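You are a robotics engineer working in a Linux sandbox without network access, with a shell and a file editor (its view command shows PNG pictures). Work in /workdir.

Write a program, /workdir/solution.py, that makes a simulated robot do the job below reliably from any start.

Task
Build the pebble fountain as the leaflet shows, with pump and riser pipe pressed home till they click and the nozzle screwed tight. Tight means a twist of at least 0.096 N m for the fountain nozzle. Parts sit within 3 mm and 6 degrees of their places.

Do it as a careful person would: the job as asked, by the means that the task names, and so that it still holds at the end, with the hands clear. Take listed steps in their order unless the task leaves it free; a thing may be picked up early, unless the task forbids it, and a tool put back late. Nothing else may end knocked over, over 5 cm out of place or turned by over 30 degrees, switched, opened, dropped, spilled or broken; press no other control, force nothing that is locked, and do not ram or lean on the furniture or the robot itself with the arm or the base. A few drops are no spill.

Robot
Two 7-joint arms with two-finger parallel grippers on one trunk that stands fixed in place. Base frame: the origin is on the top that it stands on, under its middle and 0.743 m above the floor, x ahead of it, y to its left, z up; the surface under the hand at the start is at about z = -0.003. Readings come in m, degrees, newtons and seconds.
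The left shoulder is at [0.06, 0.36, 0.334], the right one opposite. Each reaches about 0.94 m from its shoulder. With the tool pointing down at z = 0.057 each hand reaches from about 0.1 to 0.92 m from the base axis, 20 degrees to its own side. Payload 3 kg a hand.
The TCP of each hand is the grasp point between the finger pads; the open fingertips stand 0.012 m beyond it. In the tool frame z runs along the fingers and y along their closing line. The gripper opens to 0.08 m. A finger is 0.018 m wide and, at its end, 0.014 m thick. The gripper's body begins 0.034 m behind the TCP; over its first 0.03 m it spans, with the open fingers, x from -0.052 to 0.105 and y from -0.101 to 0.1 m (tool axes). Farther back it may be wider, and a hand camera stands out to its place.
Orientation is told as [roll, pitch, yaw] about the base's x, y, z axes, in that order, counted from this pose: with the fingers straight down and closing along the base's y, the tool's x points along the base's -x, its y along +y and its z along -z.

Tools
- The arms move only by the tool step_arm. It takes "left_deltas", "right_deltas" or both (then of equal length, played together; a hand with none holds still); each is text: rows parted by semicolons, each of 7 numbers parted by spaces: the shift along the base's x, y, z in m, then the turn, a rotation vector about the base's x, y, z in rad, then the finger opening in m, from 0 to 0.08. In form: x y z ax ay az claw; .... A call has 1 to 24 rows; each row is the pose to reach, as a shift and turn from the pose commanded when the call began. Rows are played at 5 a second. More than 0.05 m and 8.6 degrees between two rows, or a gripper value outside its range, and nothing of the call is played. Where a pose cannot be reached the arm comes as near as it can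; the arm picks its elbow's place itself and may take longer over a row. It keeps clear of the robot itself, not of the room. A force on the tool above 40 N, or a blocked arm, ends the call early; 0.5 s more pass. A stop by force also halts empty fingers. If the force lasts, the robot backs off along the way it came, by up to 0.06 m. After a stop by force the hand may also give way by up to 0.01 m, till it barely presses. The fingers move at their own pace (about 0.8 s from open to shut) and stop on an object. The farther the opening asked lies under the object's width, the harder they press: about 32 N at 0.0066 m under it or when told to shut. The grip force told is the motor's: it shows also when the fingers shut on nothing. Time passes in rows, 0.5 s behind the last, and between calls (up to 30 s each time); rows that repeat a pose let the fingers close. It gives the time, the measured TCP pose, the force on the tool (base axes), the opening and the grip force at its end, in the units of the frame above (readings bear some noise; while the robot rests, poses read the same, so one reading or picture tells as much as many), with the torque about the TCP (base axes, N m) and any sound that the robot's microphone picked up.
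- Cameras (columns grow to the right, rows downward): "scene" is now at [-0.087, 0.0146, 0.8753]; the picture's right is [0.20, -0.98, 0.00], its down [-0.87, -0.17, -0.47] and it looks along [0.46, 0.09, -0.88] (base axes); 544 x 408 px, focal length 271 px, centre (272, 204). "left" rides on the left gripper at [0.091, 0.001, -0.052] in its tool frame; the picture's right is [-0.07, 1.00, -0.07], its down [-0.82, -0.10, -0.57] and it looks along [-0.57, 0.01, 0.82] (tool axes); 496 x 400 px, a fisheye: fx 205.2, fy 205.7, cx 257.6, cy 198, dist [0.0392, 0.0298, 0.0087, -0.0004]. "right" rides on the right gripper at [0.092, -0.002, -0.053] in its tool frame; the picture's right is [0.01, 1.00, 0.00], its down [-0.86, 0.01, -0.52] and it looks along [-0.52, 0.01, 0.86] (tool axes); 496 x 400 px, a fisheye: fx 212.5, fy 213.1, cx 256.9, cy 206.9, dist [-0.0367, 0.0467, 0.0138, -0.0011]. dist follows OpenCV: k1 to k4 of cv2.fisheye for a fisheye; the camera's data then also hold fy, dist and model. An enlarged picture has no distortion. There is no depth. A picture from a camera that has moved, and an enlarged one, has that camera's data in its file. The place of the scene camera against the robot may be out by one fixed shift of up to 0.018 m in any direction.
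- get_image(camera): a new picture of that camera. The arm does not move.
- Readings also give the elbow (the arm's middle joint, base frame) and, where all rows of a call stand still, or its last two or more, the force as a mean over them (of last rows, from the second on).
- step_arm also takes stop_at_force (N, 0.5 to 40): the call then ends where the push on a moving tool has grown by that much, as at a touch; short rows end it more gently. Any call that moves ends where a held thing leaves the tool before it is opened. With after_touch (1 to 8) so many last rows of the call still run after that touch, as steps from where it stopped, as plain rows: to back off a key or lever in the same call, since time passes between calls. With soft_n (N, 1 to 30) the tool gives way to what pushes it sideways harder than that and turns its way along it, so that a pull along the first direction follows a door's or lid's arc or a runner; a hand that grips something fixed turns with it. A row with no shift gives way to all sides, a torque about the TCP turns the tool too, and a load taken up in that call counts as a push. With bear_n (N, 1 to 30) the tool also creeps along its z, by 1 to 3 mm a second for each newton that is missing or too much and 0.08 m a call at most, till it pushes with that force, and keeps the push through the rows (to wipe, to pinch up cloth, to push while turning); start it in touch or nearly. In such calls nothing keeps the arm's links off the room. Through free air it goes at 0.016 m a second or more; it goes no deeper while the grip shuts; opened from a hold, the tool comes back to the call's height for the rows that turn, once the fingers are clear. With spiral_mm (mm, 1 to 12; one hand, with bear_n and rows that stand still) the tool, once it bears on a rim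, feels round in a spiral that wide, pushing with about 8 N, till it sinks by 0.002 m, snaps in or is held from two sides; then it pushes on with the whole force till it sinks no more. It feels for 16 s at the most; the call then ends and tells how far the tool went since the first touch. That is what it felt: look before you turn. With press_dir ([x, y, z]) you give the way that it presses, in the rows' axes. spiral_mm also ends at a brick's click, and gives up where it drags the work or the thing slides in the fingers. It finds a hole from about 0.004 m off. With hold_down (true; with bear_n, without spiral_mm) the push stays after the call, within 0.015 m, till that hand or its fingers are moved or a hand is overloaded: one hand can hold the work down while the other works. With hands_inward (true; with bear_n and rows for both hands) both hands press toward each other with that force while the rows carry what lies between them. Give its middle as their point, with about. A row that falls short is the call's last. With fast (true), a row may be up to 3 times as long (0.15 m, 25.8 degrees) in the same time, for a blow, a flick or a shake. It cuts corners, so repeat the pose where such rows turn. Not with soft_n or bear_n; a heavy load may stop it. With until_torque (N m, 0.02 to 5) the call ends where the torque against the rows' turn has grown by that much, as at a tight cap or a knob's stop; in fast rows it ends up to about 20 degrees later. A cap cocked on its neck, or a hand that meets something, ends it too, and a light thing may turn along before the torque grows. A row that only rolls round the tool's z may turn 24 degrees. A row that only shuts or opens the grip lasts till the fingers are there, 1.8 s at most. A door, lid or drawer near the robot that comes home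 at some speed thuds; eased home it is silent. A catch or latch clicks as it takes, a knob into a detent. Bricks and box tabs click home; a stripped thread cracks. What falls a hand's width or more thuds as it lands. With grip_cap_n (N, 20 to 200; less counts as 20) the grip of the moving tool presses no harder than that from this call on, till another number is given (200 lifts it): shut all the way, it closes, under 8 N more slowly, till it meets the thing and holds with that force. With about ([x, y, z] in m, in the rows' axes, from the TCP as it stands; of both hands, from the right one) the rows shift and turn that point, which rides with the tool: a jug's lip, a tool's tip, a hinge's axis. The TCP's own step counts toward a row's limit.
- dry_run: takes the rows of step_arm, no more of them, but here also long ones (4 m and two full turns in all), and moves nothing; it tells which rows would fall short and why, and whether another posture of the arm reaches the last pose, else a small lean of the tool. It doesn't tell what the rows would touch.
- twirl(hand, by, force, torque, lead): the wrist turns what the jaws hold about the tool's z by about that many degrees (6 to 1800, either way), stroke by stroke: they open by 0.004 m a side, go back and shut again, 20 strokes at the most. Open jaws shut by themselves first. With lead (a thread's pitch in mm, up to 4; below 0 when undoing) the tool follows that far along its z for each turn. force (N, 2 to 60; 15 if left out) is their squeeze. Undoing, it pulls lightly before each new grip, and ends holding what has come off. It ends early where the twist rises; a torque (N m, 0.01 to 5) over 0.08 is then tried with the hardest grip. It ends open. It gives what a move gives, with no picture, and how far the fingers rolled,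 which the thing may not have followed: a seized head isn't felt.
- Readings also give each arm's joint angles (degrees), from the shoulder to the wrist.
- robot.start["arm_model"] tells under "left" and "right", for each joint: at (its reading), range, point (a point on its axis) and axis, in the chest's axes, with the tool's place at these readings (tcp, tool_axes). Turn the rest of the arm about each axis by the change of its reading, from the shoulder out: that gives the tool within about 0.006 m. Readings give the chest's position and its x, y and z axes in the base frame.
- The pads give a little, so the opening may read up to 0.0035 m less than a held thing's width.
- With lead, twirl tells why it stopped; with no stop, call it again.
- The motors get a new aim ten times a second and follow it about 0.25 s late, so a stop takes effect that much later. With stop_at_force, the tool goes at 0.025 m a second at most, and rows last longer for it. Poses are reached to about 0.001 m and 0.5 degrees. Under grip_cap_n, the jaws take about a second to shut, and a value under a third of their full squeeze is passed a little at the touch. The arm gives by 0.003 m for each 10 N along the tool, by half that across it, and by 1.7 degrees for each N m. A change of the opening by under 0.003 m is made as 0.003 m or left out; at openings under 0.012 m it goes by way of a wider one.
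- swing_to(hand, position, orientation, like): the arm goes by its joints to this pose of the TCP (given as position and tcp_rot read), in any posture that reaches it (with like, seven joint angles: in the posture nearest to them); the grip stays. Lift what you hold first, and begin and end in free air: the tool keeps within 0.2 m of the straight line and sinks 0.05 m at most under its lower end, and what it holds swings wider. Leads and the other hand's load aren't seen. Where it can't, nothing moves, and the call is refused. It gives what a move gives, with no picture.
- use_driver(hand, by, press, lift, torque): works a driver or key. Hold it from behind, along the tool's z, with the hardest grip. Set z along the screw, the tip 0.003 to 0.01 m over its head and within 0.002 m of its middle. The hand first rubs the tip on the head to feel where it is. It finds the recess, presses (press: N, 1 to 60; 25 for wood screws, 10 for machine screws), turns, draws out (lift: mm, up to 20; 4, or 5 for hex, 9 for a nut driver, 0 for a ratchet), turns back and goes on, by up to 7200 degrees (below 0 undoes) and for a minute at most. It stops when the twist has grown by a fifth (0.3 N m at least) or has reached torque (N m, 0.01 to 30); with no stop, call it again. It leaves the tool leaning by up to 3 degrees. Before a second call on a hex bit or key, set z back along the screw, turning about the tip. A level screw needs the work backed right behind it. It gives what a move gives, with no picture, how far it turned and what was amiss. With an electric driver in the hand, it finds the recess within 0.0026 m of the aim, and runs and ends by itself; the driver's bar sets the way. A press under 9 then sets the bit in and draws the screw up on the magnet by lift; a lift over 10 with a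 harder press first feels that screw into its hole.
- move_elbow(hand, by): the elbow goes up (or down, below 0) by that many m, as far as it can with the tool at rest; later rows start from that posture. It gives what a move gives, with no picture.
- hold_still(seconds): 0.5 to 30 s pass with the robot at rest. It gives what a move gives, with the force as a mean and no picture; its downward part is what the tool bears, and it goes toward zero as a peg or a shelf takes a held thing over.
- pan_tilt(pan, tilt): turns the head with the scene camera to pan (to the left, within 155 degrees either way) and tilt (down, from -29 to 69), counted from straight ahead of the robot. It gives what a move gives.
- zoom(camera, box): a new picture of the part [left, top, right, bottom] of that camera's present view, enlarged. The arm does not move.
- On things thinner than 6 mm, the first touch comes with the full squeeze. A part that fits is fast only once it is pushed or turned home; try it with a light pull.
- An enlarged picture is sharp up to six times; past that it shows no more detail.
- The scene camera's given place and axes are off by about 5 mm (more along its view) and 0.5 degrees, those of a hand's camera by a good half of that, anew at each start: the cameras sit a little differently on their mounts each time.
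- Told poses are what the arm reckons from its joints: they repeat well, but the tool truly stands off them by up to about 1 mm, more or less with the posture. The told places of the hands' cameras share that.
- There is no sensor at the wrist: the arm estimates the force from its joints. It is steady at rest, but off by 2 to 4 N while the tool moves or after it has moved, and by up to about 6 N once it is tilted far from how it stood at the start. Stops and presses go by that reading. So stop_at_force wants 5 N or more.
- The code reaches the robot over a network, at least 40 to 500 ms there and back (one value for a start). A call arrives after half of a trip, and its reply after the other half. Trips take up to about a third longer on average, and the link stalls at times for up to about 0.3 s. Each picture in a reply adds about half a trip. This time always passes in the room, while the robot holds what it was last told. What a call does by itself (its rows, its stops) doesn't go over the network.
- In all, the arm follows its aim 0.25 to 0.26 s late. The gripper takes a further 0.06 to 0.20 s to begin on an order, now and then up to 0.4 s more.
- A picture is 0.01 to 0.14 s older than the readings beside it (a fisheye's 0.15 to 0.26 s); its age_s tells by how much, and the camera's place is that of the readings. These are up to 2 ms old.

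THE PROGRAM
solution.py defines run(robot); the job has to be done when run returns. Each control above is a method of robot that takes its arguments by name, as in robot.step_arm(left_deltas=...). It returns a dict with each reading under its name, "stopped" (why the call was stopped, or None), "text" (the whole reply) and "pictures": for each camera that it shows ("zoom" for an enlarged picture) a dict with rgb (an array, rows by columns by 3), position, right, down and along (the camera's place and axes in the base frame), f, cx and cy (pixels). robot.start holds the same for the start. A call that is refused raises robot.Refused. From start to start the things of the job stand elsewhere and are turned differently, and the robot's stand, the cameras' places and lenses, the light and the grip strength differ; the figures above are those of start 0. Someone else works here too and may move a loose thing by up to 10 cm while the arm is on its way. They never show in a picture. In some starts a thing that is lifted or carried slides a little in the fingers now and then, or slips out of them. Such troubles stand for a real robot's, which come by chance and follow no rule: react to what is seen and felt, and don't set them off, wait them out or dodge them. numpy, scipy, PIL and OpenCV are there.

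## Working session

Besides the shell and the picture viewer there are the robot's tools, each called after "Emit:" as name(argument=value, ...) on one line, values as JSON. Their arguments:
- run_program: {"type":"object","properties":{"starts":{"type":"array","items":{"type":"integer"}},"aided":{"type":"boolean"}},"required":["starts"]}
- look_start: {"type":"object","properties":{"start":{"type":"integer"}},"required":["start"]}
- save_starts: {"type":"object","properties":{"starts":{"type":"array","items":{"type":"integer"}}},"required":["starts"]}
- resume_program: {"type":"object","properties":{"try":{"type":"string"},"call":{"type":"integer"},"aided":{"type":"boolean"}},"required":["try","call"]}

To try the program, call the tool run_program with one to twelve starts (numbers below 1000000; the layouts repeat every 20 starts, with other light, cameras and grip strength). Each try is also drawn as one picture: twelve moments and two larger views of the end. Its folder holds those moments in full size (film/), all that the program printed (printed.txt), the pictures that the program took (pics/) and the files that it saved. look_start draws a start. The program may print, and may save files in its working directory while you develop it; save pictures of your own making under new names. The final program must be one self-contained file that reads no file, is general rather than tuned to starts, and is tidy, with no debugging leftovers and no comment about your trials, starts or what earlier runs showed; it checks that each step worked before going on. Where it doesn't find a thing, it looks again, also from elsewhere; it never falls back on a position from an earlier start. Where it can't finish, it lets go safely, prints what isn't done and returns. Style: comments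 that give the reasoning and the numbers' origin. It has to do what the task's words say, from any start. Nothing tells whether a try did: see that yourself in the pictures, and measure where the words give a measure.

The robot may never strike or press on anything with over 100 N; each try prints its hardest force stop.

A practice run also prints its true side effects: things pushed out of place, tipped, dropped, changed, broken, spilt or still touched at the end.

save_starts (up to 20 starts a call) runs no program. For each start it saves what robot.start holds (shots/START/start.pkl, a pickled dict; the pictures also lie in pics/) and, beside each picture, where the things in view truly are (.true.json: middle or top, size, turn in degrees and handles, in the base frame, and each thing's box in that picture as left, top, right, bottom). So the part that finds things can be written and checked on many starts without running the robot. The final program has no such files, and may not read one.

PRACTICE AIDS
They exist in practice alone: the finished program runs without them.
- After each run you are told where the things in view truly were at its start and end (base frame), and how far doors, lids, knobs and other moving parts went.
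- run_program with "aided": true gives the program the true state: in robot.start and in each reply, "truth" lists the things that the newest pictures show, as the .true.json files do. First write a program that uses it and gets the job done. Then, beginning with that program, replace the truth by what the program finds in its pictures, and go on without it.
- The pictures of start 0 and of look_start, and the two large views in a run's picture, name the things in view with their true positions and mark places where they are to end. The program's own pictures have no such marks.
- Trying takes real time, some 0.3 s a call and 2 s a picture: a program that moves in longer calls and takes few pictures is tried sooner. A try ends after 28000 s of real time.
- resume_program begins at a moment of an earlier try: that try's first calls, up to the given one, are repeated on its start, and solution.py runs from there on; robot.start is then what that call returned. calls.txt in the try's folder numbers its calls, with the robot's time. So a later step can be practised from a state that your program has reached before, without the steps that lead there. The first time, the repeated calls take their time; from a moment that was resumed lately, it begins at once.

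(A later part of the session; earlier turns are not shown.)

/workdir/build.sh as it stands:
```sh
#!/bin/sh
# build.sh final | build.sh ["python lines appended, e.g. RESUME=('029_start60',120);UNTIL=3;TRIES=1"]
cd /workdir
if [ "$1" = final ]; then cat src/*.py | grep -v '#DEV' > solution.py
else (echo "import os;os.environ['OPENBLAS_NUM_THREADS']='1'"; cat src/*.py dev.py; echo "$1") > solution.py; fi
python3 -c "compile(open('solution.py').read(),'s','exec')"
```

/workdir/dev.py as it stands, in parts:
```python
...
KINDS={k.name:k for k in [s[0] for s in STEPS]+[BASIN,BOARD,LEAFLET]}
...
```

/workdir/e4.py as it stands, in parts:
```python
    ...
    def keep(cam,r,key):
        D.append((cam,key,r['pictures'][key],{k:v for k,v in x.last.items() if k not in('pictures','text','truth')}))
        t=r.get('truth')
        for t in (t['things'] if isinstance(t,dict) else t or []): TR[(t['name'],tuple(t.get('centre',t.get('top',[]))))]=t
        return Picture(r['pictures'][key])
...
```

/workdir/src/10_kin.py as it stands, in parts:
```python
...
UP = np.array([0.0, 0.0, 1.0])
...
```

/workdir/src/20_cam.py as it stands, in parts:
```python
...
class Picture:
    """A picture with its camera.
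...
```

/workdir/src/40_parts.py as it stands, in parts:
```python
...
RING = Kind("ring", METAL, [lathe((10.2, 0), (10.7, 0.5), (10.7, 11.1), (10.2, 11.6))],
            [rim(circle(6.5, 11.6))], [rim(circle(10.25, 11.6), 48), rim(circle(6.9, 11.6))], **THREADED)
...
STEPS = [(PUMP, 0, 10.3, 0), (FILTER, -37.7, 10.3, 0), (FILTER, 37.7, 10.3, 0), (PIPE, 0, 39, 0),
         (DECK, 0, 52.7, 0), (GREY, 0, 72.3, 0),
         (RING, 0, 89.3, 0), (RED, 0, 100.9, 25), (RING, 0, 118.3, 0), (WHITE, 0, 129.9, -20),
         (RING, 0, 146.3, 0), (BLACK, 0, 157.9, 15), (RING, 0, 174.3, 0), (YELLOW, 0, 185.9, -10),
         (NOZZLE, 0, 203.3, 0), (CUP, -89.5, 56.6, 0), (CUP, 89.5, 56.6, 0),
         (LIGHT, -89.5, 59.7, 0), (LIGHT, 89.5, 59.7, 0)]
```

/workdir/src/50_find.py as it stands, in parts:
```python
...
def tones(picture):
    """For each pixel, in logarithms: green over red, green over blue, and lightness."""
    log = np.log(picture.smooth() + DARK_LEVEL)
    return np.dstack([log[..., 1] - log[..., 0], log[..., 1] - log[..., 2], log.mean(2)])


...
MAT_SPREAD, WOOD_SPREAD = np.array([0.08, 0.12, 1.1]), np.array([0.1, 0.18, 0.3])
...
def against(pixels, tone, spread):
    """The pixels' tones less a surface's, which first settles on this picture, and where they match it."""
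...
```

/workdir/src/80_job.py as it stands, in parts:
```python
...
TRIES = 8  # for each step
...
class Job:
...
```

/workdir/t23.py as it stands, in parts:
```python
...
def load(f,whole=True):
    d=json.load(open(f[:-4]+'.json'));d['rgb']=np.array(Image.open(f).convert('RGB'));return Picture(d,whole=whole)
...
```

```bash
cd /workdir && sed -n 200,500p src/55_world.py
```

```text
    def follow_basin(self, seen, pictures):
        """Take up a new place of the basin if it has been moved. A sighting may be out by the width of its rim."""
        if seen.quality > SURE and not np.allclose(seen.T, self.basin.T, atol=[0.03] * 3 + [0.006]):
            guesses = [self.basin.T, seen.T] + [seen.T @ pose(by) for by in circle(0.007, 0, 4)]
            T = best_fit(BASIN, pictures, guesses, self.scale, doubt(across=5, yaw=2), 5).T
            if not np.allclose(T, self.basin.T, atol=[0.01] * 3 + [0.002]):
                self.basin.T = T

    def take_stock(self, pictures):
        """Find everything anew in the pictures of a survey, of which the first is the head's."""
        wholes = [picture for picture in pictures if picture.whole]
        self.follow_basin(self.spot_basin(wholes, [self.scale]), pictures)
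        unscreened = list(map(copy, pictures))
        close = [picture for picture in unscreened if not picture.whole]
        for picture in pictures:
            picture.screens = picture.screens + [B for thing in [self.basin] + self.built() for B in thing.boxes()]
        self.find_leaflets(pictures)
        kinds = [step[0] for step in STEPS[self.done:]]
        found = self.weighed(self.find_parts(kinds, pictures), close)
        known, new_kinds = [thing for thing in self.loose if not thing.fallen], set(kinds) - set(self.tints)
        self.loose = share_out(found, kinds, self.mistaken)
        for thing in self.loose:
            thing.fallen = thing.kind in self.lost and not among(thing, known)
            if thing.quality > SURE and thing.kind in new_kinds:
                self.learn_tints(thing, unscreened if thing.kind is DECK else close)
        if not self.first_pictures:
            self.first_pictures, self.first_parts = unscreened, list(map(copy, self.loose))
        self.map_clutter(wholes)

    def learn_tints(self, thing, pictures):
        """Keep a part's tints, to know it by in any pose if it should fall."""
        for picture in pictures:
            if picture.shows(thing.core()).all():
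                tints = picture.tints[picture.silhouette(thing.solids()) & ~picture.bare]
                self.tints.setdefault(thing.kind, []).extend(tints[::1 + len(tints) // 1000])

    def blob_views(self, part, pictures, things):
        """Each picture with its patches of the part's colour, leaving out those that are known things."""
        known = [solid for thing in things if thing.quality > SURE and not thing.fallen and thing.kind is not DECK
                 for solid in thing.solids()]
        return [(p, blobs(part, self.tints[part.kind], p, known)) for p in pictures if not p.whole]

    def leads(self, kind, pictures):
        """Where a fallen part may be: at patches of its colour that are new, or where its shape was seen."""
        seen = [thing for thing in self.loose if thing.kind is kind and thing.fallen]
        if kind is PIPE:
            return share_out([self.fallen_pipe(pictures)] + seen, [PIPE], self.mistaken)
        if kind not in self.tints:
            return []
        part = Thing(kind, np.eye(4), self.scale, LEAST_QUALITY, fallen=True)
        now = self.blob_views(part, pictures, self.loose + self.built())
        cells = (map_cells(0.006, self.table)[:, :, None] + np.arange(0.008, 0.22, 0.012)[:, None] * UP).reshape(-1, 3)
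        reach = np.median(kind.halves) / 1000 + 0.004
        propped = cKDTree(skin(self.fountain(), 0.006)).query(cells, distance_upper_bound=reach)[0] < reach
        cells = cells[(cells[:, 2] < self.table + 0.035) & (cells[:, 0] > 0) | propped]
        cells = cells[np.argsort(-blob_votes(now, cells, occlusion=False))[:5000]]
        then = self.blob_views(part, self.first_pictures, self.first_parts)
        scores, leads = blob_votes(now, cells, occlusion=True) - blob_votes(then, cells, occlusion=True), []
        while len(leads) < 3 and scores.max() > 0.05:
            leads.append(part.posed(cells[scores.argmax()], np.eye(3)))
            leads[-1].score = scores.max()  #DEV
            scores[np.hypot(*(cells - leads[-1].place).T[:2]) < 0.02 + kind.radius / 1000] = 0
        return leads[:1] + [thing for thing in seen if not any(map(thing.overlaps, leads[:1]))] + leads[1:]

    def levels_near(self, point, margin=0.03):
        """The heights of the surfaces on which something could rest about there, the highest last."""
        tops = [level_of(thing) for thing in self.things() if thing.kind in (BOARD, DECK)]
        covered = any(thing.kind is DECK for thing in self.built())
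        tops.append(level_of(self.basin, None if covered else BASIN_FLOOR))
        return [self.table] + sorted(top[0, 2] for top in tops if cv2.pointPolygonTest(
            np.float32(1000 * top[:, :2]), tuple(1000 * point[:2]), True) > -1000 * margin)

    def close_up(self, part, pictures):
        """A fallen part as close pictures show it."""
        if part.kind is PIPE:
            return traced(part, pictures)
        steps = np.linspace(-1, 1, 25) * max(0.03, 0.6 * part.kind.radius / 1000)
        cells = part.middle + np.array(list(product(steps, steps, 2 * steps)))
        cells = cells[cells[:, 2] > self.table]
        votes = blob_votes(self.blob_views(part, pictures, self.loose + self.built()), cells, occlusion=True)
        middle = cells[votes >= 0.93 * votes.max()].mean(0)
        return pose_of(part, middle, self.levels_near(part.middle), self.tints[part.kind], pictures)

    def recover(self, part):
        """Take a fallen part into the stock, in place of what it had been taken for."""
        def ousted(thing):
            if thing.kind is part.kind:
                return thing.fallen or thing.clashes(part)
            return thing.quality < SURE and thing.clashes(part)

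        self.loose = [thing for thing in self.loose if not ousted(thing)] + [part]
        part.quality = CLOSE_UP
        return part

    def fallen_pipe(self, pictures):
        """A pipe that has fallen may lean on things at any slope, or have landed on its foot anywhere."""
        middle, axis, quality = copper_rod(pictures, self.first_pictures, self.table)
        print('  in rod %.2f' % quality, middle, axis, file=LOG)  #DEV
        foot = [*middle[:2], self.levels_near(middle, 0)[-1]]
        pipe = Thing(PIPE, upright(foot), self.scale, quality, fallen=True)
        return pipe.posed(middle, between(UP, axis)) if abs(axis[2]) < 0.94 else pipe

    def weighed(self, sightings, pictures):
        """What was not counted to the kit at first is less likely ours if it lay there then, or lies far off."""
        earlier = [picture for picture in self.first_pictures if not picture.whole]
        for thing in sightings:
            if self.first_parts and thing.quality > LEAST_QUALITY and not any(map(thing.clashes, self.first_parts)):
                then, now = (tints_at(thing.core(), some) for some in (earlier, pictures))
                old = len(then) and len(now) and np.linalg.norm((now.mean(0) - then.mean(0)) / WOOD_SPREAD) < 1
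                if old or all(np.linalg.norm(thing.place - part.place) > 0.25 for part in self.first_parts):
                    thing.quality *= 0.6
        return sightings

    def choose_board(self, sightings, pictures):
        """Other kits have such boards as well; ours is the one with the pipe on it."""
        found = []
        for board, *_ in grouped(sightings)[:3]:
            board.T = best_fit(BOARD, pictures, [board.T], self.scale, doubt(5, yaw=3), 6).T
            pipes = [pipe.quality for search in searches_on(level_of(board), pictures)
                     for pipe in search.sightings(PIPE, [self.scale])]
            board.quality += 2 * max(pipes, default=0) + bool(self.board and self.board.overlaps(board))
            found.append(board)
        if not found:
            raise Trouble("the board that holds the pipe is not to be seen")
        self.board = best_of(found)

    def find_leaflets(self, pictures):
        self.leaflets = []
        for T, scale in islice(Search(pictures[0], pictures[0].bare, self.table).leaflets(), 2):
            fit = Fit(LEAFLET.shape, pictures, T, scale, doubt(across=10, yaw=3, size=3), 10)
            in_view = pictures[0].shows(model_edges(LEAFLET.shape, fit.T, fit.scale, pictures[0])[0]).mean()
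            self.debug = getattr(self, 'debug', []) + [round(fit.support * in_view, 2)]  #DEV
            if fit.support * in_view > (0.65 if self.leaflets else 0.45):  # a second one is mostly hidden
                self.leaflets.append(Thing(LEAFLET, fit.T, fit.scale))

    def find_parts(self, kinds, pictures):
        """Sightings of parts that lie free on the mat or on the board."""
        def sightings(search, sought):
            return [thing for kind in sought for thing in search.sightings(kind, [self.scale])]

        small, on_mat = [kind for kind in dict.fromkeys(kinds) if kind is not DECK], []
        for picture in pictures:
            on_mat += sightings(Search(picture, picture.bare, self.table), [BOARD] + small * (not picture.whole))
            if DECK in kinds:  # it is so large that it borders on other things, so all other colours count as ground
                on_mat += sightings(Search(picture, picture.bare | ~DECK.coloured(picture.tints), self.table), [DECK])
        close = [picture for picture in pictures if not picture.whole]
        self.choose_board([thing for thing in on_mat if thing.kind is BOARD], close)
        on_board = [thing for search in searches_on(level_of(self.board), close) for thing in sightings(search, small)]
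        return [thing for thing in on_mat + on_board if thing.kind is not BOARD
                and thing.overlaps(self.board) == (thing in on_board) and not thing.overlaps(self.basin)]

    def map_clutter(self, pictures):
        """Whatever is not known counts as tall, until a picture shows ground or a known thing behind it."""
        cells = map_cells(COARSE, self.table).reshape(-1, 3)
        known = [solid for thing in self.things() if thing.quality > SURE for solid in thing.solids()]
        wood = self.board and np.median(tints_at(spots_on(level_of(self.board)), pictures), 0)
        over_mat, over_wood = [], []
        for picture in pictures:
            size = pixels_per_mm(picture, picture.eye * [1, 1, 0])
            clear = picture.bare | picture.silhouette(known, 2 + 9 * size)
            over_mat.append(lowest_view(picture, cells, clear, size))
            if self.board:
                lightness = cv2.morphologyEx(picture.tints[..., 2], cv2.MORPH_GRADIENT, disc(1))
                flat = (np.linalg.norm((picture.tints - wood) / WOOD_SPREAD, axis=2) < 1) & (lightness < 0.15)
                flat = cv2.dilate(cv2.erode(np.uint8(flat), disc(8 * size)), disc(2 + 12 * size)) > 0
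                over_wood.append(lowest_view(picture, cells, clear | flat, size))
        heights = np.min(over_mat, 0)
        if over_wood:  # plain wood in two pictures is a board, with at most some small parts on it
            heights = np.minimum(heights, np.maximum(np.sort(over_wood, 0)[1], 0.02))
        bare = np.any([picture.marked(cells, picture.bare) & picture.shows(cells) for picture in pictures], 0)
        self.clutter, self.bare = (x.reshape(map_cells(COARSE, 0).shape[:2]) for x in (heights, bare))

    def surroundings(self):
        """Heights above the table on the coarse map: the clutter, and the wall along the mat's far edge."""
        cells = map_cells(COARSE, 0)[..., :2]
        patches = ndimage.label(ndimage.binary_opening(self.bare, iterations=2))[0]
        near = patches[(patches > 0) & (abs(cells[..., 0] - 0.25) < 0.2)]
        mat = cv2.approxPolyDP(cv2.convexHull(np.float32(cells[np.isin(patches, near)])), COARSE, True)[:, 0]
        normals = (np.roll(mat, -1, 0) - mat)[:, ::-1] * [1, -1]
        ahead = unit(normals[np.argmax(normals[:, 0])])
        axes = np.array([ahead, ahead[::-1] * [-1, 1]]).T
        beyond, before = cells @ axes - (mat @ axes).max(0), (mat @ axes).min(0) - cells @ axes
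        heights = self.clutter.copy()
        # Nothing stands on the table's rim, in the gap beside it or on the robot's side of it.
        heights[(before[..., 0] > -0.03) | (beyond[..., 0] > -0.01) | (abs(before[..., 1] - 0.02) < 0.06)] = 0
        for x, y, radius in ROBOT_FEET:
            heights[np.linalg.norm(cells - [x, y], axis=2) < radius] = 0
        for leaflet in self.leaflets:  # their shape is known better than the map has it
            x, y, _ = np.moveaxis(apply(inverse(leaflet.T), map_cells(COARSE, 0)), 2, 0)
            heights[(x > -0.03) & (abs(y) < 0.03 + LEAFLET_FACE[0, 1] * leaflet.scale / 1000)] = 0
        heights[beyond[..., 0] > 0.005] = 9
        return heights
```

```bash
cd /workdir && cat src/60_plan.py; cat t28.py
```

```text
# ---------------------------------------------------------------- planning

PARKED = np.array([-35.0, -35, 0, 130, 0, 85, 0])  # folded up and swung outward, for either arm
AT_EASE = np.array([0.0, 20, 0, 120, 0, 60, -45])
HOVER = 0.09    # m above its work from where a hand takes its first look
PLAY = 0.004    # m between a part and each open finger
KEEP_OFF, SQUEEZE = 0.036, 0.018  # m: the robot stops so far from its own body, or up to so much nearer
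MOST_FALL = 0.015  # m that a part may be let fall on the mat, if the hand can go no lower
EASY = 6        # what a move costs that is made in postures with little strain
NO_LOAD = np.zeros((0, 4))
YAWS = np.arange(0, 360, 15)
ANY_LEAN = (0, 10, -10, 20, -20, 30, -30, 45, 52, 60, -38, -45)  # beyond these, the hand meets the table
FEW_LEANS = (0, 20, -20, 45)
# Ways to rest the fingers on a spot: their lean, and how far (m) they stay back from it.
TOUCHES = ((0, 0), (-25, 0), (25, 0), (45, 0), (52, 0), (56, 0.002), (59, 0.006))

# Where a hand works: the tool's pose, the height above it at which swings end, and the postures up there.
Station = namedtuple("Station", "arm tool rise postures strain")
# Taking a part at a station and bringing it to a goal (None: into the open), through the air or dragged.
Move = namedtuple("Move", "cost part take goal dragged")


@lru_cache(maxsize=None)
def hand_skin(opening_mm):
    """Points on the hand, and the room (m) to be left under each: only the fingers feel a touch."""
    palm, pads = skin(PALM, 0.008), skin(fingers(opening_mm / 1000), 0.005)
    return np.r_[palm, pads], np.r_[np.full(len(palm), 0.003), np.zeros(len(pads))]


def look_up(heights, step, points):
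    cell = np.clip(np.rint((points[..., :2] - MAP_FROM) / step), 0, np.array(heights.shape) - 1).astype(int)
    return heights[cell[..., 0], cell[..., 1]]


def stamp(heights, cloud, margin):
    hull = cv2.convexHull(np.float32(cloud[:, :2]))
    grown = (hull + circle(margin, 0, 12)[:, :2] - MAP_FROM).reshape(-1, 2)
    corners = cv2.convexHull(np.int32(16 * grown[:, ::-1] / FINE))
    cv2.fillConvexPoly(heights, corners, cloud[:, 2].max() + 0.0005, shift=4)


def load_balls(part, tool):
    """Spheres round a held part, in the tool's frame."""
    points = apply(inverse(tool), skin(part.boxes(), 0.02))
    return balls(list(0.025 * np.unique(np.rint(points / 0.025), axis=0)), 0.02)


def tips_height(tool):
    return apply(tool, rectangle(FINGER_HALF_WIDTH, 0, FINGER_TIP))[:, 2].min()


def width_across(part, tool):
    """How wide the part is where the fingers close on it."""
    solids = part.solids()[part.kind is DECK:]  # the deck is taken by its hub
    cloud = np.concatenate([solid for solid in solids if solid[:, 2].max() > tips_height(tool)]) - tool[:3, 3]
    contour = along_loop(cloud[cv2.convexHull(np.float32(1000 * cloud[:, :2]), returnPoints=False)[:, 0]], 100, UP)[0]
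    closing = tool[:3, 1]
    return np.ptp(contour[abs(contour @ np.cross(closing, UP)) < FINGER_HALF_WIDTH + 0.002] @ closing)


def opening_for(part, tool):
    return max(0.028, width_across(part, tool) + 2 * PLAY)


def grip_on(part, yaw, lean):
    """The tool's pose with the fingers' lowest edge at the part's grip height, beside its middle."""
    a = np.radians(abs(lean))
    height = part.kind.grip * part.scale / 1000 + FINGER_TIP * np.cos(a) + FINGER_HALF_WIDTH * np.sin(a)
    # 3 mm toward the wrist at full lean: that centres the pads' lowest corners, and the pipe passes the palm.
    return part.T @ upright([0, 0, 0], yaw) @ pose([0.003 * lean / 45, 0, height], tool_axes(0, lean))


def equivalents(thing):
    """All poses in which a part looks as it does in this one."""
    return [thing.T @ upright([0, 0, 0], yaw) for yaw in YAWS if yaw % (thing.kind.period or 1) == 0]


def squared(part, tool):
    """The part as the closing jaws leave it: between them, with its nearest pair of sides square to them."""
    closing, rotation = tool[:3, 1], part.T[:3, :3]
    x, y, z = closing @ rotation
    sides = np.diag([x, y, z]) if part.kind.grip_period > 1 else np.array([[x, y, 0], [0, 0, z]])
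    middle = part.middle - closing * (closing @ (part.middle - tool[:3, 3]))
    return part.posed(middle, between(rotation @ max(sides, key=np.linalg.norm), closing) @ rotation)


def grips_on(part, leans, step):
    """Poses of the tool for taking a part, each with how much higher (m) it may stay, and a price."""
    kind, metres = part.kind, part.scale / 1000
    if tilt_of(part.T) < (75 if kind is DECK else 30):
        spare = np.ptp(kind.solids[0][:, 2]) * metres / (2 if kind in SHEER else 4)
        for lean, yaw in product(leans, range(0, 360, max(step, kind.grip_period))):
            grip = grip_on(part, yaw, lean)
            if abs(grip[2, 1]) < 0.5 and grip[2, 2] < -0.2:  # the hand comes straight down
                yield grip, spare, 6 * abs(grip[2, 1])
    if not part.fallen or kind is DECK or kind is PIPE and not part.tumbled:
        return
    # A fallen part is also taken with the fingers level, from wherever they hardly turn it as they close.
    facing = [np.degrees(np.arctan2(y, x)) for x, y, z in part.T[:3, 2 * (not kind.period):3].T if abs(z) < 0.98]
    yaws = np.unique(np.add.outer(facing or [0], range(0, 360, 90 if kind.period else 30)).round() % 360)
    cloud = np.concatenate(part.solids())
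    yaws = [yaw for yaw in yaws if np.ptp(cloud @ turn(UP, yaw)[:, 1]) < WIDEST - 2 * PLAY]
    jolts = [abs(np.concatenate(squared(part, upright(part.middle, yaw)).solids()) - cloud).max() for yaw in yaws]
    deep, longest = min(0.009, part.middle[2] - part.bottom - 0.0016), kind.halves.argmax()
    length = part.T[:3, longest] * kind.halves[longest] * metres
    for lean, (yaw, jolt), share in product(leans, zip(yaws, jolts), (0, 0.4, -0.4, 0.75, -0.75)):
        tool = upright(part.middle + share * length, yaw) @ pose([0.003 * lean / 45, 0, 0], tool_axes(0, lean))
        off_middle = (kind.radius > 30) * 0.4 + (kind is PIPE)
        if jolt < min(jolts) + 0.005 and abs(share) <= off_middle * (abs(unit(length) @ tool[:3, 1]) < 0.5):
            down = tips_height(tool) - tool[2, 3] + deep
            yield shifted(tool, -down * UP), deep, 3 * (not part.tumbled) + 300 * jolt + 3 * abs(share)


def grips_beside(part, basin, leans):
    """More such poses for a fallen part that lies against the basin: along its wall, with the very fingertips.

    Leaning fingers reach 15 mm past the grasp point, and the map keeps 3 mm off the wall."""
    apart = -cv2.pointPolygonTest(basin.footprint(), tuple(1000 * part.middle[:2]), True) / 1000
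    deep = min(0.009, part.middle[2] - part.bottom - 0.0016)
    if part.fallen and 0 < apart < 0.018:
        back = min(0.0185 - apart, 0.013)
        for lean, yaw in product(leans, yaw_of(basin.T) + np.arange(0, 360, 90)):
            tool = upright(part.middle, yaw) @ pose([back * np.sign(lean), 0, 0], tool_axes(0, lean))
            yield shifted(tool, (tool[2, 3] - tips_height(tool) - deep) * UP), deep / 2, EASY


def rests(held, opening):
    """Ways to put a held part on level ground, the most upright first. From a slant it falls onto its foot."""
    axis, easy = held.T[:3, 2], tool_axes(0, 10).T @ UP
    steepest = np.degrees(np.arctan(held.kind.halves[:2].min() / held.kind.waist)) - 5
    for tilt in [0, *np.arange(10, steepest, 5), 90, tilt_of(pose(rotation=between(easy, UP)) @ held.T)]:
        up = turn(unit(np.cross(axis, easy)), tilt) @ axis  # the vertical, in the tool's frame
        rest = held.resting(between(up @ held.T[:3, :3], UP))
        lowest = apply(rest.T @ inverse(held.T), hand_skin(round(1000 * opening))[0])[:, 2].min()
        if up[2] < -0.35 and lowest > -MOST_FALL:
            yield rest


class Planner:
    """Plans against a map of heights, so a hand that is clear at its work is clear all the way up."""

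    def __init__(self, world, arms, leave_out=None, doubtful=0.01):
        self.world, self.arms = world, arms
        self.floors, self.known = {}, {}
        ratio = round(COARSE / FINE)
        rough = world.surroundings()
        rough = np.maximum(rough, cv2.dilate(rough * (rough > 0.05), disc(doubtful / COARSE)))
        self.heights = np.float32(world.table + look_up(rough, COARSE, map_cells(FINE, 0)))
        if leave_out and leave_out.fallen:
            # Low clutter round a fallen part is the part itself, or the wood on which it lies.
            around = np.full_like(self.heights, -1)
            stamp(around, np.concatenate(leave_out.solids()) + 0.03 * UP, 0.035)
            low = self.heights < around
            self.heights[low] = np.minimum(self.heights[low], max(leave_out.bottom, world.table))
        if world.basin:
            stamp(self.heights, world.basin.solids()[0], 0.002)
            for hollow in HOLLOWS:
                stamp(self.heights, apply(world.basin.T, hollow * world.scale / 1000), 0)
        # Loose things have only been seen from afar, to about 5 mm.
        solids = [(solid[:, 2].max(), solid, margin)
                  for things, margin in ((world.built(), 0.0015), ([world.board] + world.loose, 0.004))
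                  for thing in things if thing not in (None, leave_out) for solid in thing.solids()]
        for leaflet, share in product(world.leaflets, np.linspace(0, 1, 60)):  # a ramp, with its prop behind
            back, half, top = LEAFLET_FACE[3] * leaflet.scale / 1000
            stair = apply(leaflet.T, rectangle(back, half, share * top, (1 + share) * back))
            solids.append((stair[0, 2], stair, 0.004 + 0.008 * share))
        tops = np.full_like(self.heights, world.table)
        for _, solid, margin in sorted(solids, key=first):
            stamp(tops, solid, margin)
        self.heights = np.maximum(self.heights, tops)
        self.coarse = cv2.dilate(self.heights, np.ones((ratio, ratio), np.uint8))[::ratio, ::ratio]

    def lift_needed(self, tool, opening):
        """How far the hand has to stay above this pose."""
        key = round(1000 * opening), tuple(np.round(tool, 4).ravel())
            points, room = hand_skin(key[0])
            points = apply(tool, points)
            self.known[key] = max(0.0, np.max(look_up(self.heights, FINE, points) + room - points[:, 2]))

    def passes(self, part):
        """Whether a carried part is 8 mm above all that is under it."""
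        points = skin(part.boxes(), 0.008)
        return np.all(points[:, 2] > look_up(self.heights, FINE, points) + 0.008)

    def sunk(self, spheres):
        """How far each sphere of each posture would have to rise to keep about 15 mm off all on the map."""
        depths = -spheres[..., 2]
        sizes = np.rint((spheres[:1, :, 3].ravel() + 0.015) / COARSE).astype(int)
        for size in set(sizes):
            if size not in self.floors:
                steps = np.arange(-size, size + 1)
                bowl = COARSE * np.sqrt(np.maximum(size**2 - steps**2 - steps[:, None]**2, 0))
                self.floors[size] = ndimage.grey_dilation(self.coarse, footprint=disc(size), structure=bowl)
            depths[:, sizes == size] += look_up(self.floors[size], COARSE, spheres[:, sizes == size])
        return depths

    def aloft(self, spheres):
        return np.all(self.sunk(spheres) < 0, 1)

    def margins(self, arm, q, load=None):
        """For each posture: whether it keeps off the room, and what it has to spare to its joints' ends and the robot.

        Without `load`, the hand may be down at its work."""
        T, upper, fore = arm_balls(arm.kinematics, q)
        hand = hand_balls(T, NO_LOAD if load is None else load)
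        links = np.concatenate([upper, fore], 1)
        pairs = ((links, arm.neighbour), (hand, arm.neighbour), (hand, arm.stand), (hand, upper), (fore, arm.stand),
                 (fore[:, 5:], upper[:, :2]))
        # The robot goes right up to the post, whose spheres are generous at its foot, where only the hand comes.
        gaps = [gap(*pair) for pair in pairs] + [gap(links, POST_BALLS) + 0.006, gap(hand, POST_BALLS) + 0.026]
        spare = np.c_[(arm.kinematics.slack(q) - 4) / 100, np.column_stack(gaps) - KEEP_OFF,
                      3 * berth(carried(T, HAND_OUTLINE)) - SQUEEZE]
        # The first two spheres are the shoulder, which only turns on the spot.
        return self.aloft(links[:, 2:]) & (load is None or self.aloft(hand)), spare

    def rise_needed(self, tool, least, load):
        """How far straight up the hand has to go before it may swing."""
        spheres = hand_balls(tool[None], load, 0.01)
        over_all = self.world.table + TALLEST + spheres[..., 3] - spheres[..., 2]  # no height helps with the wall
        return max(least, np.minimum(self.sunk(spheres), over_all).max() + 0.005)

    def station(self, arm, tool, least=HOVER, load=NO_LOAD):
        """The postures from which this arm can go straight down to a pose; None if there are none."""
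        key = arm, round(least, 3), len(load) > 0, tuple(np.round(tool, 3).ravel())
            kinematics, rise = arm.kinematics, self.rise_needed(tool, least, load)
            q = kinematics.postures(tool)
            strain = np.zeros(len(q))
            for lift, carrying in ((0, None), (rise / 2, None), (rise / 2, load)):
                if not len(q):
                    break
                q = np.nan_to_num(kinematics.follow(q, lift * UP), nan=999) if lift else q
                clear, spare = self.margins(arm, q, carrying)
                squeezed = -spare.min(1, initial=0) / SQUEEZE
                clear &= squeezed < 1
                q = q[clear]
                strain = np.maximum(strain[clear], kinematics.strain(q, AT_EASE) + 10 * squeezed[clear])
            strain += np.minimum(abs(q - arm.q).max(1) / 40, 1) + abs(q - arm.q).sum(1) / 1000
            strain += 8 * sum(np.allclose(tool[:2], T[:2], atol=[0.3] * 3 + [0.03]) for T in arm.failures)
            self.known[key] = Station(arm, tool, rise, q[np.argsort(strain)[:8]], strain.min()) if len(q) else None

    def can_sidestep(self, arm, tool, offset):
        """Whether the hand, which is straight above `tool`, can go sideways from there with what it holds."""
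        down = arm.kinematics.follow(arm.q, (tool - arm.tool)[:3, 3])
        q = np.nan_to_num(np.r_[down, arm.kinematics.follow(np.nan_to_num(down), offset)], nan=999)
        clear, spare = self.margins(arm, q)
        return clear[1] and np.all(spare[1] >= np.minimum(spare[0], 0)) and all(
            self.lift_needed(shifted(T, -0.01 * UP), arm.width) == 0 and (not arm.held or self.passes(arm.part(T)))
            for T in (shifted(tool, share * offset) for share in (1, 0.67, 0.33)))

    def passable(self, arm, path, load):
        """Whether the legs between some postures, straight in joint space, are clear and no tighter than the ends."""
        legs = [np.linspace(a, b, 2 + int(abs(b - a).max() / 2)) for a, b in zip(path, path[1:])]
        clear, spare = self.margins(arm, np.concatenate(legs), load)
        # An arm that already stands too near something in the room gets 10 degrees to come clear.
        clear[:6] |= not clear[0]
        return clear.all() and np.all(spare > spare[[0, -1]].min(0, initial=0.003) - 0.003)

    def ways(self, arm, goals, load, rng, direct):
        """Paths to try: straight, then over the top, then along two trees that grow from both ends."""
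        def moved(q, by):
            there = arm.kinematics.follow(q, by)[0]
            return there if np.isfinite(there).all() else q

        def nearest(tree, q):
            return min(tree, key=lambda branch: np.linalg.norm(branch[-1] - q))

        for goal, by in product(goals[:4 * direct], (0, 0.1, 0.2, 0.3)):
            yield [arm.q, moved(arm.q, by * UP), moved(goal, by * UP), goal]
        trees = [[arm.q]], [[goal] for goal in goals]
        for q in arm.trail[::-1]:  # the way by which it came may be the only way out
            if self.passable(arm, [trees[0][-1][-1], q], load):
                trees[0].append(trees[0][-1] + [q])
        for k in range(800):
            tree, other = trees[k % 2], trees[1 - k % 2]
            branch = tree[rng.integers(len(tree))]
            if rng.random() < 0.4:
                q = moved(branch[-1], rng.normal([0, 0, 0.04], 0.07))
            else:  # folded up, an arm has room to turn any way
                folded = PARKED + np.r_[rng.uniform(-30, 110), rng.normal(0, 50 * rng.random(), 6)]
                branch = nearest(tree, folded) if rng.random() < 0.5 else branch
                q = branch[-1] + min(1, 1.3 * rng.random()) * (folded - branch[-1])
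            clear, spare = self.margins(arm, q, load)
            root, tip = arm.kinematics.forward([branch[0], q])[0][:, 2, 3]
            if clear[0] and spare.min() > 0 and tip > min(root, 0.3) and self.passable(arm, [branch[-1], q], load):
                tree.append(branch + [q])
                yield (tree[-1] + nearest(other, q)[::-1])[::-1 if k % 2 else 1]

    def route(self, arm, goals, load, rng, direct):
        """Postures to pass from the present one to one of the goals."""
        for path in self.ways(arm, goals, load, rng, direct):
            if self.passable(arm, path, load):
                for skip in range(len(path) - 2, 0, -1):
                    if direct and self.passable(arm, [path[skip - 1], path[skip + 1]], load):
                        del path[skip]
                return path[1:]
        raise Trouble(f"the {arm.hand} arm finds no clear way")

    def takes(self, part, leans, step=15):
        """Stations for taking the part, `step` degrees apart, each with the fingers' opening and their load."""
        for grip, spare, price in (*grips_on(part, leans, step), *grips_beside(part, self.world.basin, leans)):
            opening = opening_for(part, grip)
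            higher = self.lift_needed(grip, opening)
            if opening <= WIDEST and higher <= spare:
                grip = shifted(grip, higher * UP)
                load = load_balls(part, grip)
                for arm in self.arms:
                    station = self.station(arm, grip, self.rise_needed(grip, HOVER, load))
                    if station:
                        yield station._replace(strain=station.strain + 400 * higher + price), opening, load

    def touches(self, spot, shifts):
        """Stations for resting the shut fingers on a spot, with room for some shifts from there."""
        for (lean, back), yaw in product(TOUCHES, YAWS):
            lowest_edge = upright(spot, yaw) @ pose([back, 0, 0], tool_axes(0, lean))
            tool = lowest_edge @ pose([np.sign(lean) * FINGER_HALF_WIDTH, 0, -FINGER_TIP])
            if all(self.lift_needed(shifted(tool, by), 0) < 0.002 for by in shifts):
                yield from filter(None, (self.station(arm, tool) for arm in self.arms))

    def delivery(self, arm, tool, opening, load, most_drop=0.0, clearance=0.0):
        """The station for letting go of a part, as near above this pose as the hand fits."""
        drop = self.lift_needed(tool, opening)
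        if drop > most_drop + 0.0005:
            return None
        station = self.station(arm, shifted(tool, drop * UP), clearance - drop + 0.05, load)
        return station and station._replace(strain=station.strain + 50 * drop)

    def transfer(self, part, goal, leans, step=15, **limits):
        """The easiest way for one hand to carry a part to a goal."""
        best = None
        for rank, lean in enumerate(leans):
            if best and best.cost < EASY + rank:  # easy enough: the later leans are second choices
                break
            for (take, opening, load), T in product(self.takes(part, [lean], step), equivalents(goal)):
                leave = self.delivery(take.arm, T @ inverse(part.T) @ take.tool, opening, load, **limits)
                if leave and (not best or take.strain + leave.strain + rank < best.cost):
                    best = Move(take.strain + leave.strain + rank, part, take, goal, False)
        return best

    def laid_out(self, part, yaws):
        """A resting part put on bare mat, turned in each of some ways; the roomiest and handiest places first."""
        cells = map_cells(COARSE, self.world.table)
        bare = (self.coarse < self.world.table + 0.001) & self.world.bare
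        for x, y, radius in ROBOT_FEET:
            bare &= np.linalg.norm(cells[..., :2] - [x, y], axis=2) > radius
        room = COARSE * ndimage.distance_transform_edt(bare)
        merit = np.minimum(room, 0.11) - 0.12 * np.linalg.norm(cells[..., :2] - [0.4, 0], axis=2)
        merit[room < 0.02] = -np.inf
        while np.isfinite(merit.max()):
            spot = cells.reshape(-1, 3)[merit.argmax()]
            merit[np.linalg.norm(cells - spot, axis=2) < 0.1] = -np.inf
            for laid in (part.at(upright(spot, yaw) @ part.T) for yaw in yaws):
                if look_up(room, COARSE, skin(laid.boxes(), COARSE)).min() > 0:
                    yield laid

    def limits(self, seat):
        """How far the part may drop into its seat, and from how high above it has to come."""
        entry = max(thing.top for thing in [self.world.basin] + self.world.built() if thing.overlaps(seat))
        return dict(most_drop=seat.kind.drop / 1000, clearance=entry - seat.place[2])

    def fitting(self, part, seat):
        """A move that brings the part straight to its seat."""
        leans = part.kind.leans
        if part.tumbled:  # only the pipe is long enough to be set upright by a level hand
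            leans = (30, 15, 45, 0, -30, -15) if part.kind is PIPE else ()
        return self.transfer(part, seat, leans, **self.limits(seat))

    def righting(self, part):
        """A move that puts a tumbled part in the open, as nearly upright as the grip on it allows."""
        best = None
        for lean in ANY_LEAN:
            for take, opening, _ in self.takes(part, [lean]):
                for rest in islice(rests(part.at(inverse(take.tool) @ squared(part, take.tool).T), opening), 1):
                    move = Move(take.strain + 1.5 * EASY + tilt_of(rest.T) / 6, part, take, None, False)
                    best = min(best or move, move, key=first)
            if best and best.cost < 2.5 * EASY:
                break
        return best

    def layings(self, part, seat):
        """Moves that lay the part out in the open, turned to suit the next move."""
        step = 15 if any(self.takes(part, ANY_LEAN)) else 5
        turns = np.array([0, 90, 45, -45, -90, 135, -135, 180])[:part.kind.period // 45 or 1]
        most = 8 * len(turns) * any(self.takes(part, ANY_LEAN, step))
        for staged in islice(self.laid_out(part.resting(np.eye(3)), yaw_of(seat.T) + turns), most):
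            later = self.fitting(staged, seat)
            move = later and self.transfer(part, staged, ANY_LEAN, step, most_drop=0.002)
            if move:
                yield move._replace(cost=move.cost + later.cost)

    def staging(self, part, seat):
        """The easiest of those moves; the longer it has looked, the less it asks."""
        best = None
        for count, move in enumerate(() if part.tumbled else self.layings(part, seat)):
            best = min(best or move, move, key=first)
            if best.cost < 2 * EASY + 3 + count + max(0, best.take.strain - EASY):  # no place mends a hard take
                break
        return best or part.fallen and self.righting(part)

    def dragging(self, part, _):
        """A move that slides the part, under the shut fingers, to where a hand can take it with ease."""
        summit = np.r_[part.middle[:2], part.top]
        if part.kind is PIPE or not any(self.touches(summit, [0 * UP])):  # the pipe would topple
            return None
        underside = skin(part.boxes(), 0.004)
        ways = np.concatenate([circle(radius, 0, 16) for radius in (0.03, 0.06, 0.1, 0.15)])
        for ease, by in product((EASY, 2 * EASY, 4 * EASY), ways):
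            shifts, goal = np.linspace(0 * by, by, 9), part.at(shifted(part.T, by))
            uneven = np.mean(abs(look_up(self.heights, FINE, underside + shifts[:, None]) - part.bottom) > 0.005, 1)
            if uneven.max() > uneven[0] or not any(take.strain < ease for take, *_ in self.takes(goal, FEW_LEANS, 30)):
                continue
            # The more the fingers lean, the sooner they slide off.
            rated = [(at.strain + 10 * (1 + at.tool[2, 2]), at) for at in self.touches(summit, shifts)]
            for cost, station in sorted(rated, key=first):
                postures = station.postures
                for share in (0.25, 0.5, 1):
                    there = station.arm.kinematics.follow(postures, share * by - station.rise * UP)
                    clear, spare = self.margins(station.arm, np.nan_to_num(there, nan=999))
                    postures = postures[clear & np.all(spare > (share / 2 - 1) * SQUEEZE, 1)]
                if len(postures):
                    cost += ease + EASY * (1.5 + 3 * part.tumbled)  # for the moves still to come
                    return Move(cost, part, station._replace(postures=postures), goal, True)
        return None
exec(open('lib.py').read())
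W,A=loadstate('059*170/s875');seat=W.seated(STEPS[12]);W.loose=[t for t in W.loose if t.kind is not RING]
for side,x in ((1,.055),(1,0),(-1,.03)):
  for ang in (0,40,90,None):
    ax=UP if ang is None else W.basin.T[:3,:3]@turn(UP,ang)[:,0]
    ring=Thing(RING,np.eye(4),W.scale,1.,True).resting(between(UP,ax));ext=abs(ring.solids()[0]@W.basin.T[:3,1]).max()
    ring.T=shifted(ring.T,apply(W.basin.T,[x,side*(.0727*W.scale+ext),0]))
    W.loose.append(ring);pl=Planner(W,A,ring)
    print(side,x,ang,'%.1f'%(1000*ext),'takes',sorted(round(180-tilt_of(t[0].tool)) for t in pl.takes(ring,ANY_LEAN)),moves(W,A,seat,[ring]),flush=True);W.loose.pop()
```

```bash
cd /workdir && md5sum solution.py final_v3.py && grep -n "class Picture" -A45 src/20_cam.py | head -90; grep -n "class Rig" -A60 src/70_arm.py | head -90
```

```text
7f3a71c35985e9c316f91a27b8117e94  solution.py
7f3a71c35985e9c316f91a27b8117e94  final_v3.py
10:class Picture:
11-    """A picture with its camera.
12-
13-    `mount` corrects the camera's told pose, in the frame of the `carrier` (a hand, or the camera itself).
14-    The boxes in `screens`, at first those of the `robot`, hide what is behind them.
15-    """
16-
17-    def __init__(self, data, carrier=None, mount=np.eye(4), robot=(), whole=True):
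18-        self.rgb = np.ascontiguousarray(data["rgb"], np.uint8)
19-        self.size = np.array(self.rgb.shape[1::-1])
20-        told = pose(data["position"], np.array([data["right"], data["down"], data["along"]]).T)
21-        self.carrier = told if carrier is None else carrier
22-        self.bracket = inverse(self.carrier) @ told
23-        self.remount(mount)
24-        self.focal = np.array([data["f"], data.get("fy", data["f"])])
25-        self.centre = np.array([data["cx"], data["cy"]]) - 0.5  # told from the picture's corner
26-        self.dist = data.get("dist")
27-        self.robot, self.screens, self.whole = robot, list(robot), whole
28-        self.tints = self.bare = None
29-
30-    def remount(self, mount):
31-        self.mount, self.T = mount, self.carrier @ mount @ self.bracket
32-
33-    @property
34-    def eye(self):
35-        return self.T[:3, 3]
36-
37-    def project(self, points):
38-        """Pixels of base-frame points; those behind the camera land far outside."""
39-        c = (np.asarray(points, float) - self.eye) @ self.T[:3, :3]
40-        if self.dist is None:
41-            return self.centre + self.focal * c[..., :2] / np.maximum(c[..., 2:], 1e-4)
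42-        r = np.hypot(c[..., 0], c[..., 1]) + 1e-12
43-        a = np.minimum(np.arctan2(r, c[..., 2]), 1.6)
44-        a = a * np.polyval(np.r_[self.dist[::-1], 1], a * a)
45-        return self.centre + self.focal * c[..., :2] * (a / r)[..., None]
46-
47-    def holds(self, pixels, margin=4):
48-        inside = np.all((pixels >= margin) & (pixels <= self.size - 1 - margin), -1)
49-        if self.dist is not None:  # a fisheye's picture ends at a circle nearly as wide as its frame
50-            inside &= np.linalg.norm(pixels - self.centre, axis=-1) < 0.47 * self.size[0]
51-        return inside
52-
53-    def shows(self, points, screens=None):
54-        """Which points lie in the picture with no screen between them and the lens."""
55-        seen = self.holds(self.project(points))
185:class Rig:
186-    """The robot, with its latest readings."""
187-
188-    def __init__(self, robot, world):
189-        self.robot, self.world, self.readings = robot, world, robot.start
190-        self.random = np.random.default_rng(0)
191-        self.clicks = 0
192-        self.arms = [Arm(self, hand) for hand in HANDS]
193-        for arm, other in (self.arms, self.arms[::-1]):
194-            T, upper, fore = arm_balls(other.kinematics, PARKED)
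195-            arm.neighbour = np.r_[other.stand, upper[0], fore[0], hand_balls(T, NO_LOAD)[0]]
196-
197-    def do(self, control, **arguments):
198-        """Call a control; returns why it stopped early, if it did."""
199-        try:
200-            self.readings = getattr(self.robot, control)(**arguments)
201-        except self.robot.Refused as refusal:
202-            raise Refusal(f"{control} was refused: {refusal}") from None
203-        self.clicks += any(word in str(self.readings.get("heard")) for word in ("snap", "click"))
204-        return self.readings["stopped"]
205-
206-    def picture(self, camera, box=None, carrier=None, screens=()):
207-        if box is None:
208-            data = self.robot.get_image(camera=camera)["pictures"][camera]
209-        else:
210-            data = self.robot.zoom(camera=camera, box=box)["pictures"]["zoom"]
211-        body = cubes(POST_BALLS[:-1]) + [B for arm in self.arms for B in arm.boxes()]
212-        picture = Picture(data, carrier, self.world.mounts[camera], body, box is None)
213-        picture.screens += [B for thing in screens for B in thing.boxes()]
214-        return picture
```

```bash
cd /workdir && cat > keep.py <<'EOF'
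UNTIL=0
_dump=dump
def dump(s,name):
    _dump(s,name);W=s.world
    pickle.dump(dict(tints={k.name:np.float32(v) for k,v in W.tints.items()},pics=[dict({k:v for k,v in p.__dict__.items() if k not in('rgb','tints','bare')},tone=(tones(p)-p.tints)[0,0],rgb=cv2.imencode('.jpg',p.rgb,[1,98,7,0x111111])[1]) for p in W.first_pictures]),open('keep.pkl','wb'))
EOF
./build.sh "$(cat keep.py)" && echo built
```

```text
built
```

Emit:
run_program(starts=[230])

```text
start 230: the program ran to its end; ended at 106 s after 79 calls; force stops 0; side effects: none; picture: runs/074_start230/film.png
truly, at the start (base frame, m): fountain basin middle [0.336, 0.132, 0.03], turned -81.0 degrees; filter cartridge middle [0.123, 0.173, 0.016], turned 19.0 degrees; filter cartridge middle [0.16, 0.128, 0.016], turned -107.0 degrees; fountain deck middle [0.224, 0.416, 0.009], turned 100.0 degrees; candle cup middle [0.215, 0.013, 0.006], turned 102.0 degrees; tea light middle [0.367, -0.055, 0.007], turned -116.0 degrees; candle cup middle [0.202, -0.366, 0.006], turned -124.0 degrees; tea light middle [0.42, -0.127, 0.007], turned -107.0 degrees; grey pebble middle [0.279, -0.125, 0.008], turned -67.0 degrees; spacer ring middle [0.522, 0.305, 0.005], turned -61.0 degrees; red pebble middle [0.521, -0.16, 0.008], turned 25.0 degrees; spacer ring middle [0.538, 0.466, 0.005], turned -64.0 degrees; white pebble middle [0.502, 0.106, 0.008], turned 152.0 degrees; spacer ring middle [0.526, 0.248, 0.005], turned -88.0 degrees; black pebble middle [0.369, -0.221, 0.008], turned 16.0 degrees; spacer ring middle [0.47, 0.269, 0.005], turned 87.0 degrees
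truly, at the end (base frame, m): fountain basin middle [0.336, 0.132, 0.03], turned -81.0 degrees; filter cartridge middle [0.123, 0.173, 0.016], turned 19.0 degrees; filter cartridge middle [0.16, 0.128, 0.016], turned -107.0 degrees; fountain deck middle [0.224, 0.416, 0.009], turned 100.0 degrees; candle cup middle [0.215, 0.013, 0.006], turned 102.0 degrees; tea light middle [0.367, -0.055, 0.007], turned -116.0 degrees; candle cup middle [0.202, -0.366, 0.006], turned -124.0 degrees; tea light middle [0.42, -0.127, 0.007], turned -107.0 degrees; grey pebble middle [0.279, -0.125, 0.008], turned -67.0 degrees; spacer ring middle [0.522, 0.305, 0.005], turned -61.0 degrees; red pebble middle [0.521, -0.16, 0.008], turned 25.0 degrees; spacer ring middle [0.538, 0.466, 0.005], turned -64.0 degrees; white pebble middle [0.502, 0.106, 0.008], turned 152.0 degrees; spacer ring middle [0.526, 0.248, 0.005], turned -88.0 degrees; black pebble middle [0.369, -0.221, 0.008], turned 16.0 degrees; spacer ring middle [0.47, 0.269, 0.005], turned 87.0 degrees
steps 0 calls 79 real 106 cpu 40 MB 262
```

```bash
cd /workdir && ls runs/074_start230/*.pkl | grep -v '/f0' && cat > cold.py <<'EOF'
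RESUME=('074_start230',79);UNTIL=14;TRIES=4
_j2=Job.__init__
def j2(s,robot):
    _j2(s,robot);del s.survey;W=s.world;robot.n=1313
    K=pickle.load(open('/workdir/runs/074_start230/keep.pkl','rb'))
    W.tints={KINDS[n]:list(v) for n,v in K['tints'].items()};W.first_pictures=[]
    for d in K['pics']:
        p=Picture.__new__(Picture);p.__dict__.update(d);p.rgb=cv2.imdecode(d['rgb'],1);p.tints,p.bare=against(tones(p),d['tone'],MAT_SPREAD);W.first_pictures.append(p)
    W.done=W.checked=12;W.lost={RING:W.basin.place+.2*UP};W.loose=[t for t in W.loose if t.kind in [x[0] for x in STEPS[13:]]]
Job.__init__=j2
EOF
./build.sh "$(cat cold.py)" && echo built
```

```text
runs/074_start230/keep.pkl
runs/074_start230/s79.pkl
built
```

Emit:
resume_program(try="073_start230", call=1313)

```text
start 230: the program ran to its end; ended at 2711 s after 364 calls; force stops 3, the hardest at 51 N; side effects: none; picture: runs/075_start230/film.png
truly, at the start (base frame, m): fountain basin middle [0.336, 0.132, 0.03], turned -81.0 degrees; filter cartridge middle [0.123, 0.173, 0.016], turned 19.0 degrees; filter cartridge middle [0.16, 0.128, 0.016], turned -107.0 degrees; fountain deck middle [0.224, 0.416, 0.009], turned 100.0 degrees; candle cup middle [0.215, 0.013, 0.006], turned 102.0 degrees; tea light middle [0.367, -0.055, 0.007], turned -116.0 degrees; candle cup middle [0.202, -0.366, 0.006], turned -124.0 degrees; tea light middle [0.42, -0.127, 0.007], turned -107.0 degrees; grey pebble middle [0.279, -0.125, 0.008], turned -67.0 degrees; spacer ring middle [0.522, 0.305, 0.005], turned -61.0 degrees; red pebble middle [0.521, -0.16, 0.008], turned 25.0 degrees; spacer ring middle [0.538, 0.466, 0.005], turned -64.0 degrees; white pebble middle [0.502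, 0.106, 0.008], turned 152.0 degrees; spacer ring middle [0.526, 0.248, 0.005], turned -88.0 degrees; black pebble middle [0.369, -0.221, 0.008], turned 16.0 degrees; spacer ring middle [0.47, 0.269, 0.005], turned 87.0 degrees
truly, at the end (base frame, m): fountain basin middle [0.533, -0.24, 0.04], turned -116.0 degrees; filter cartridge middle [0.44, -0.378, 0.016], turned -109.0 degrees; filter cartridge middle [0.548, -0.207, 0.038], turned -116.0 degrees; fountain deck middle [0.339, 0.132, 0.02], turned 92.0 degrees; candle cup middle [0.215, 0.013, 0.006], turned 102.0 degrees; tea light middle [0.335, -0.115, 0.007], turned -138.0 degrees; candle cup middle [0.202, -0.366, 0.006], turned -124.0 degrees; tea light middle [0.436, -0.137, 0.007], turned -111.0 degrees; grey pebble middle [0.34, 0.131, 0.038], turned -72.0 degrees; spacer ring middle [0.339, 0.132, 0.074], turned -73.0 degrees; red pebble middle [0.53, -0.168, 0.01], turned 25.0 degrees; spacer ring middle [0.25, -0.17, 0.005], turned 30.0 degrees; white pebble middle [0.352, -0.013, 0.022], turned -45.0 degrees; spacer ring middle [0.339, 0.132, 0.052], turned -70.0 degrees; black pebble middle [0.37, -0.219, 0.008], turned 13.0 degrees; spacer ring middle [0.339, 0.132, 0.063], turned 56.0 degrees
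the seat of the ring is not where it was
the seat of the ring is not where it was
the seat of the ring is not where it was
the seat of the ring is not where it was
Not done: ring, yellow pebble, nozzle, cup, cup, tea light, tea light
steps 12 calls 1676 real 447 cpu 102 MB 378
```

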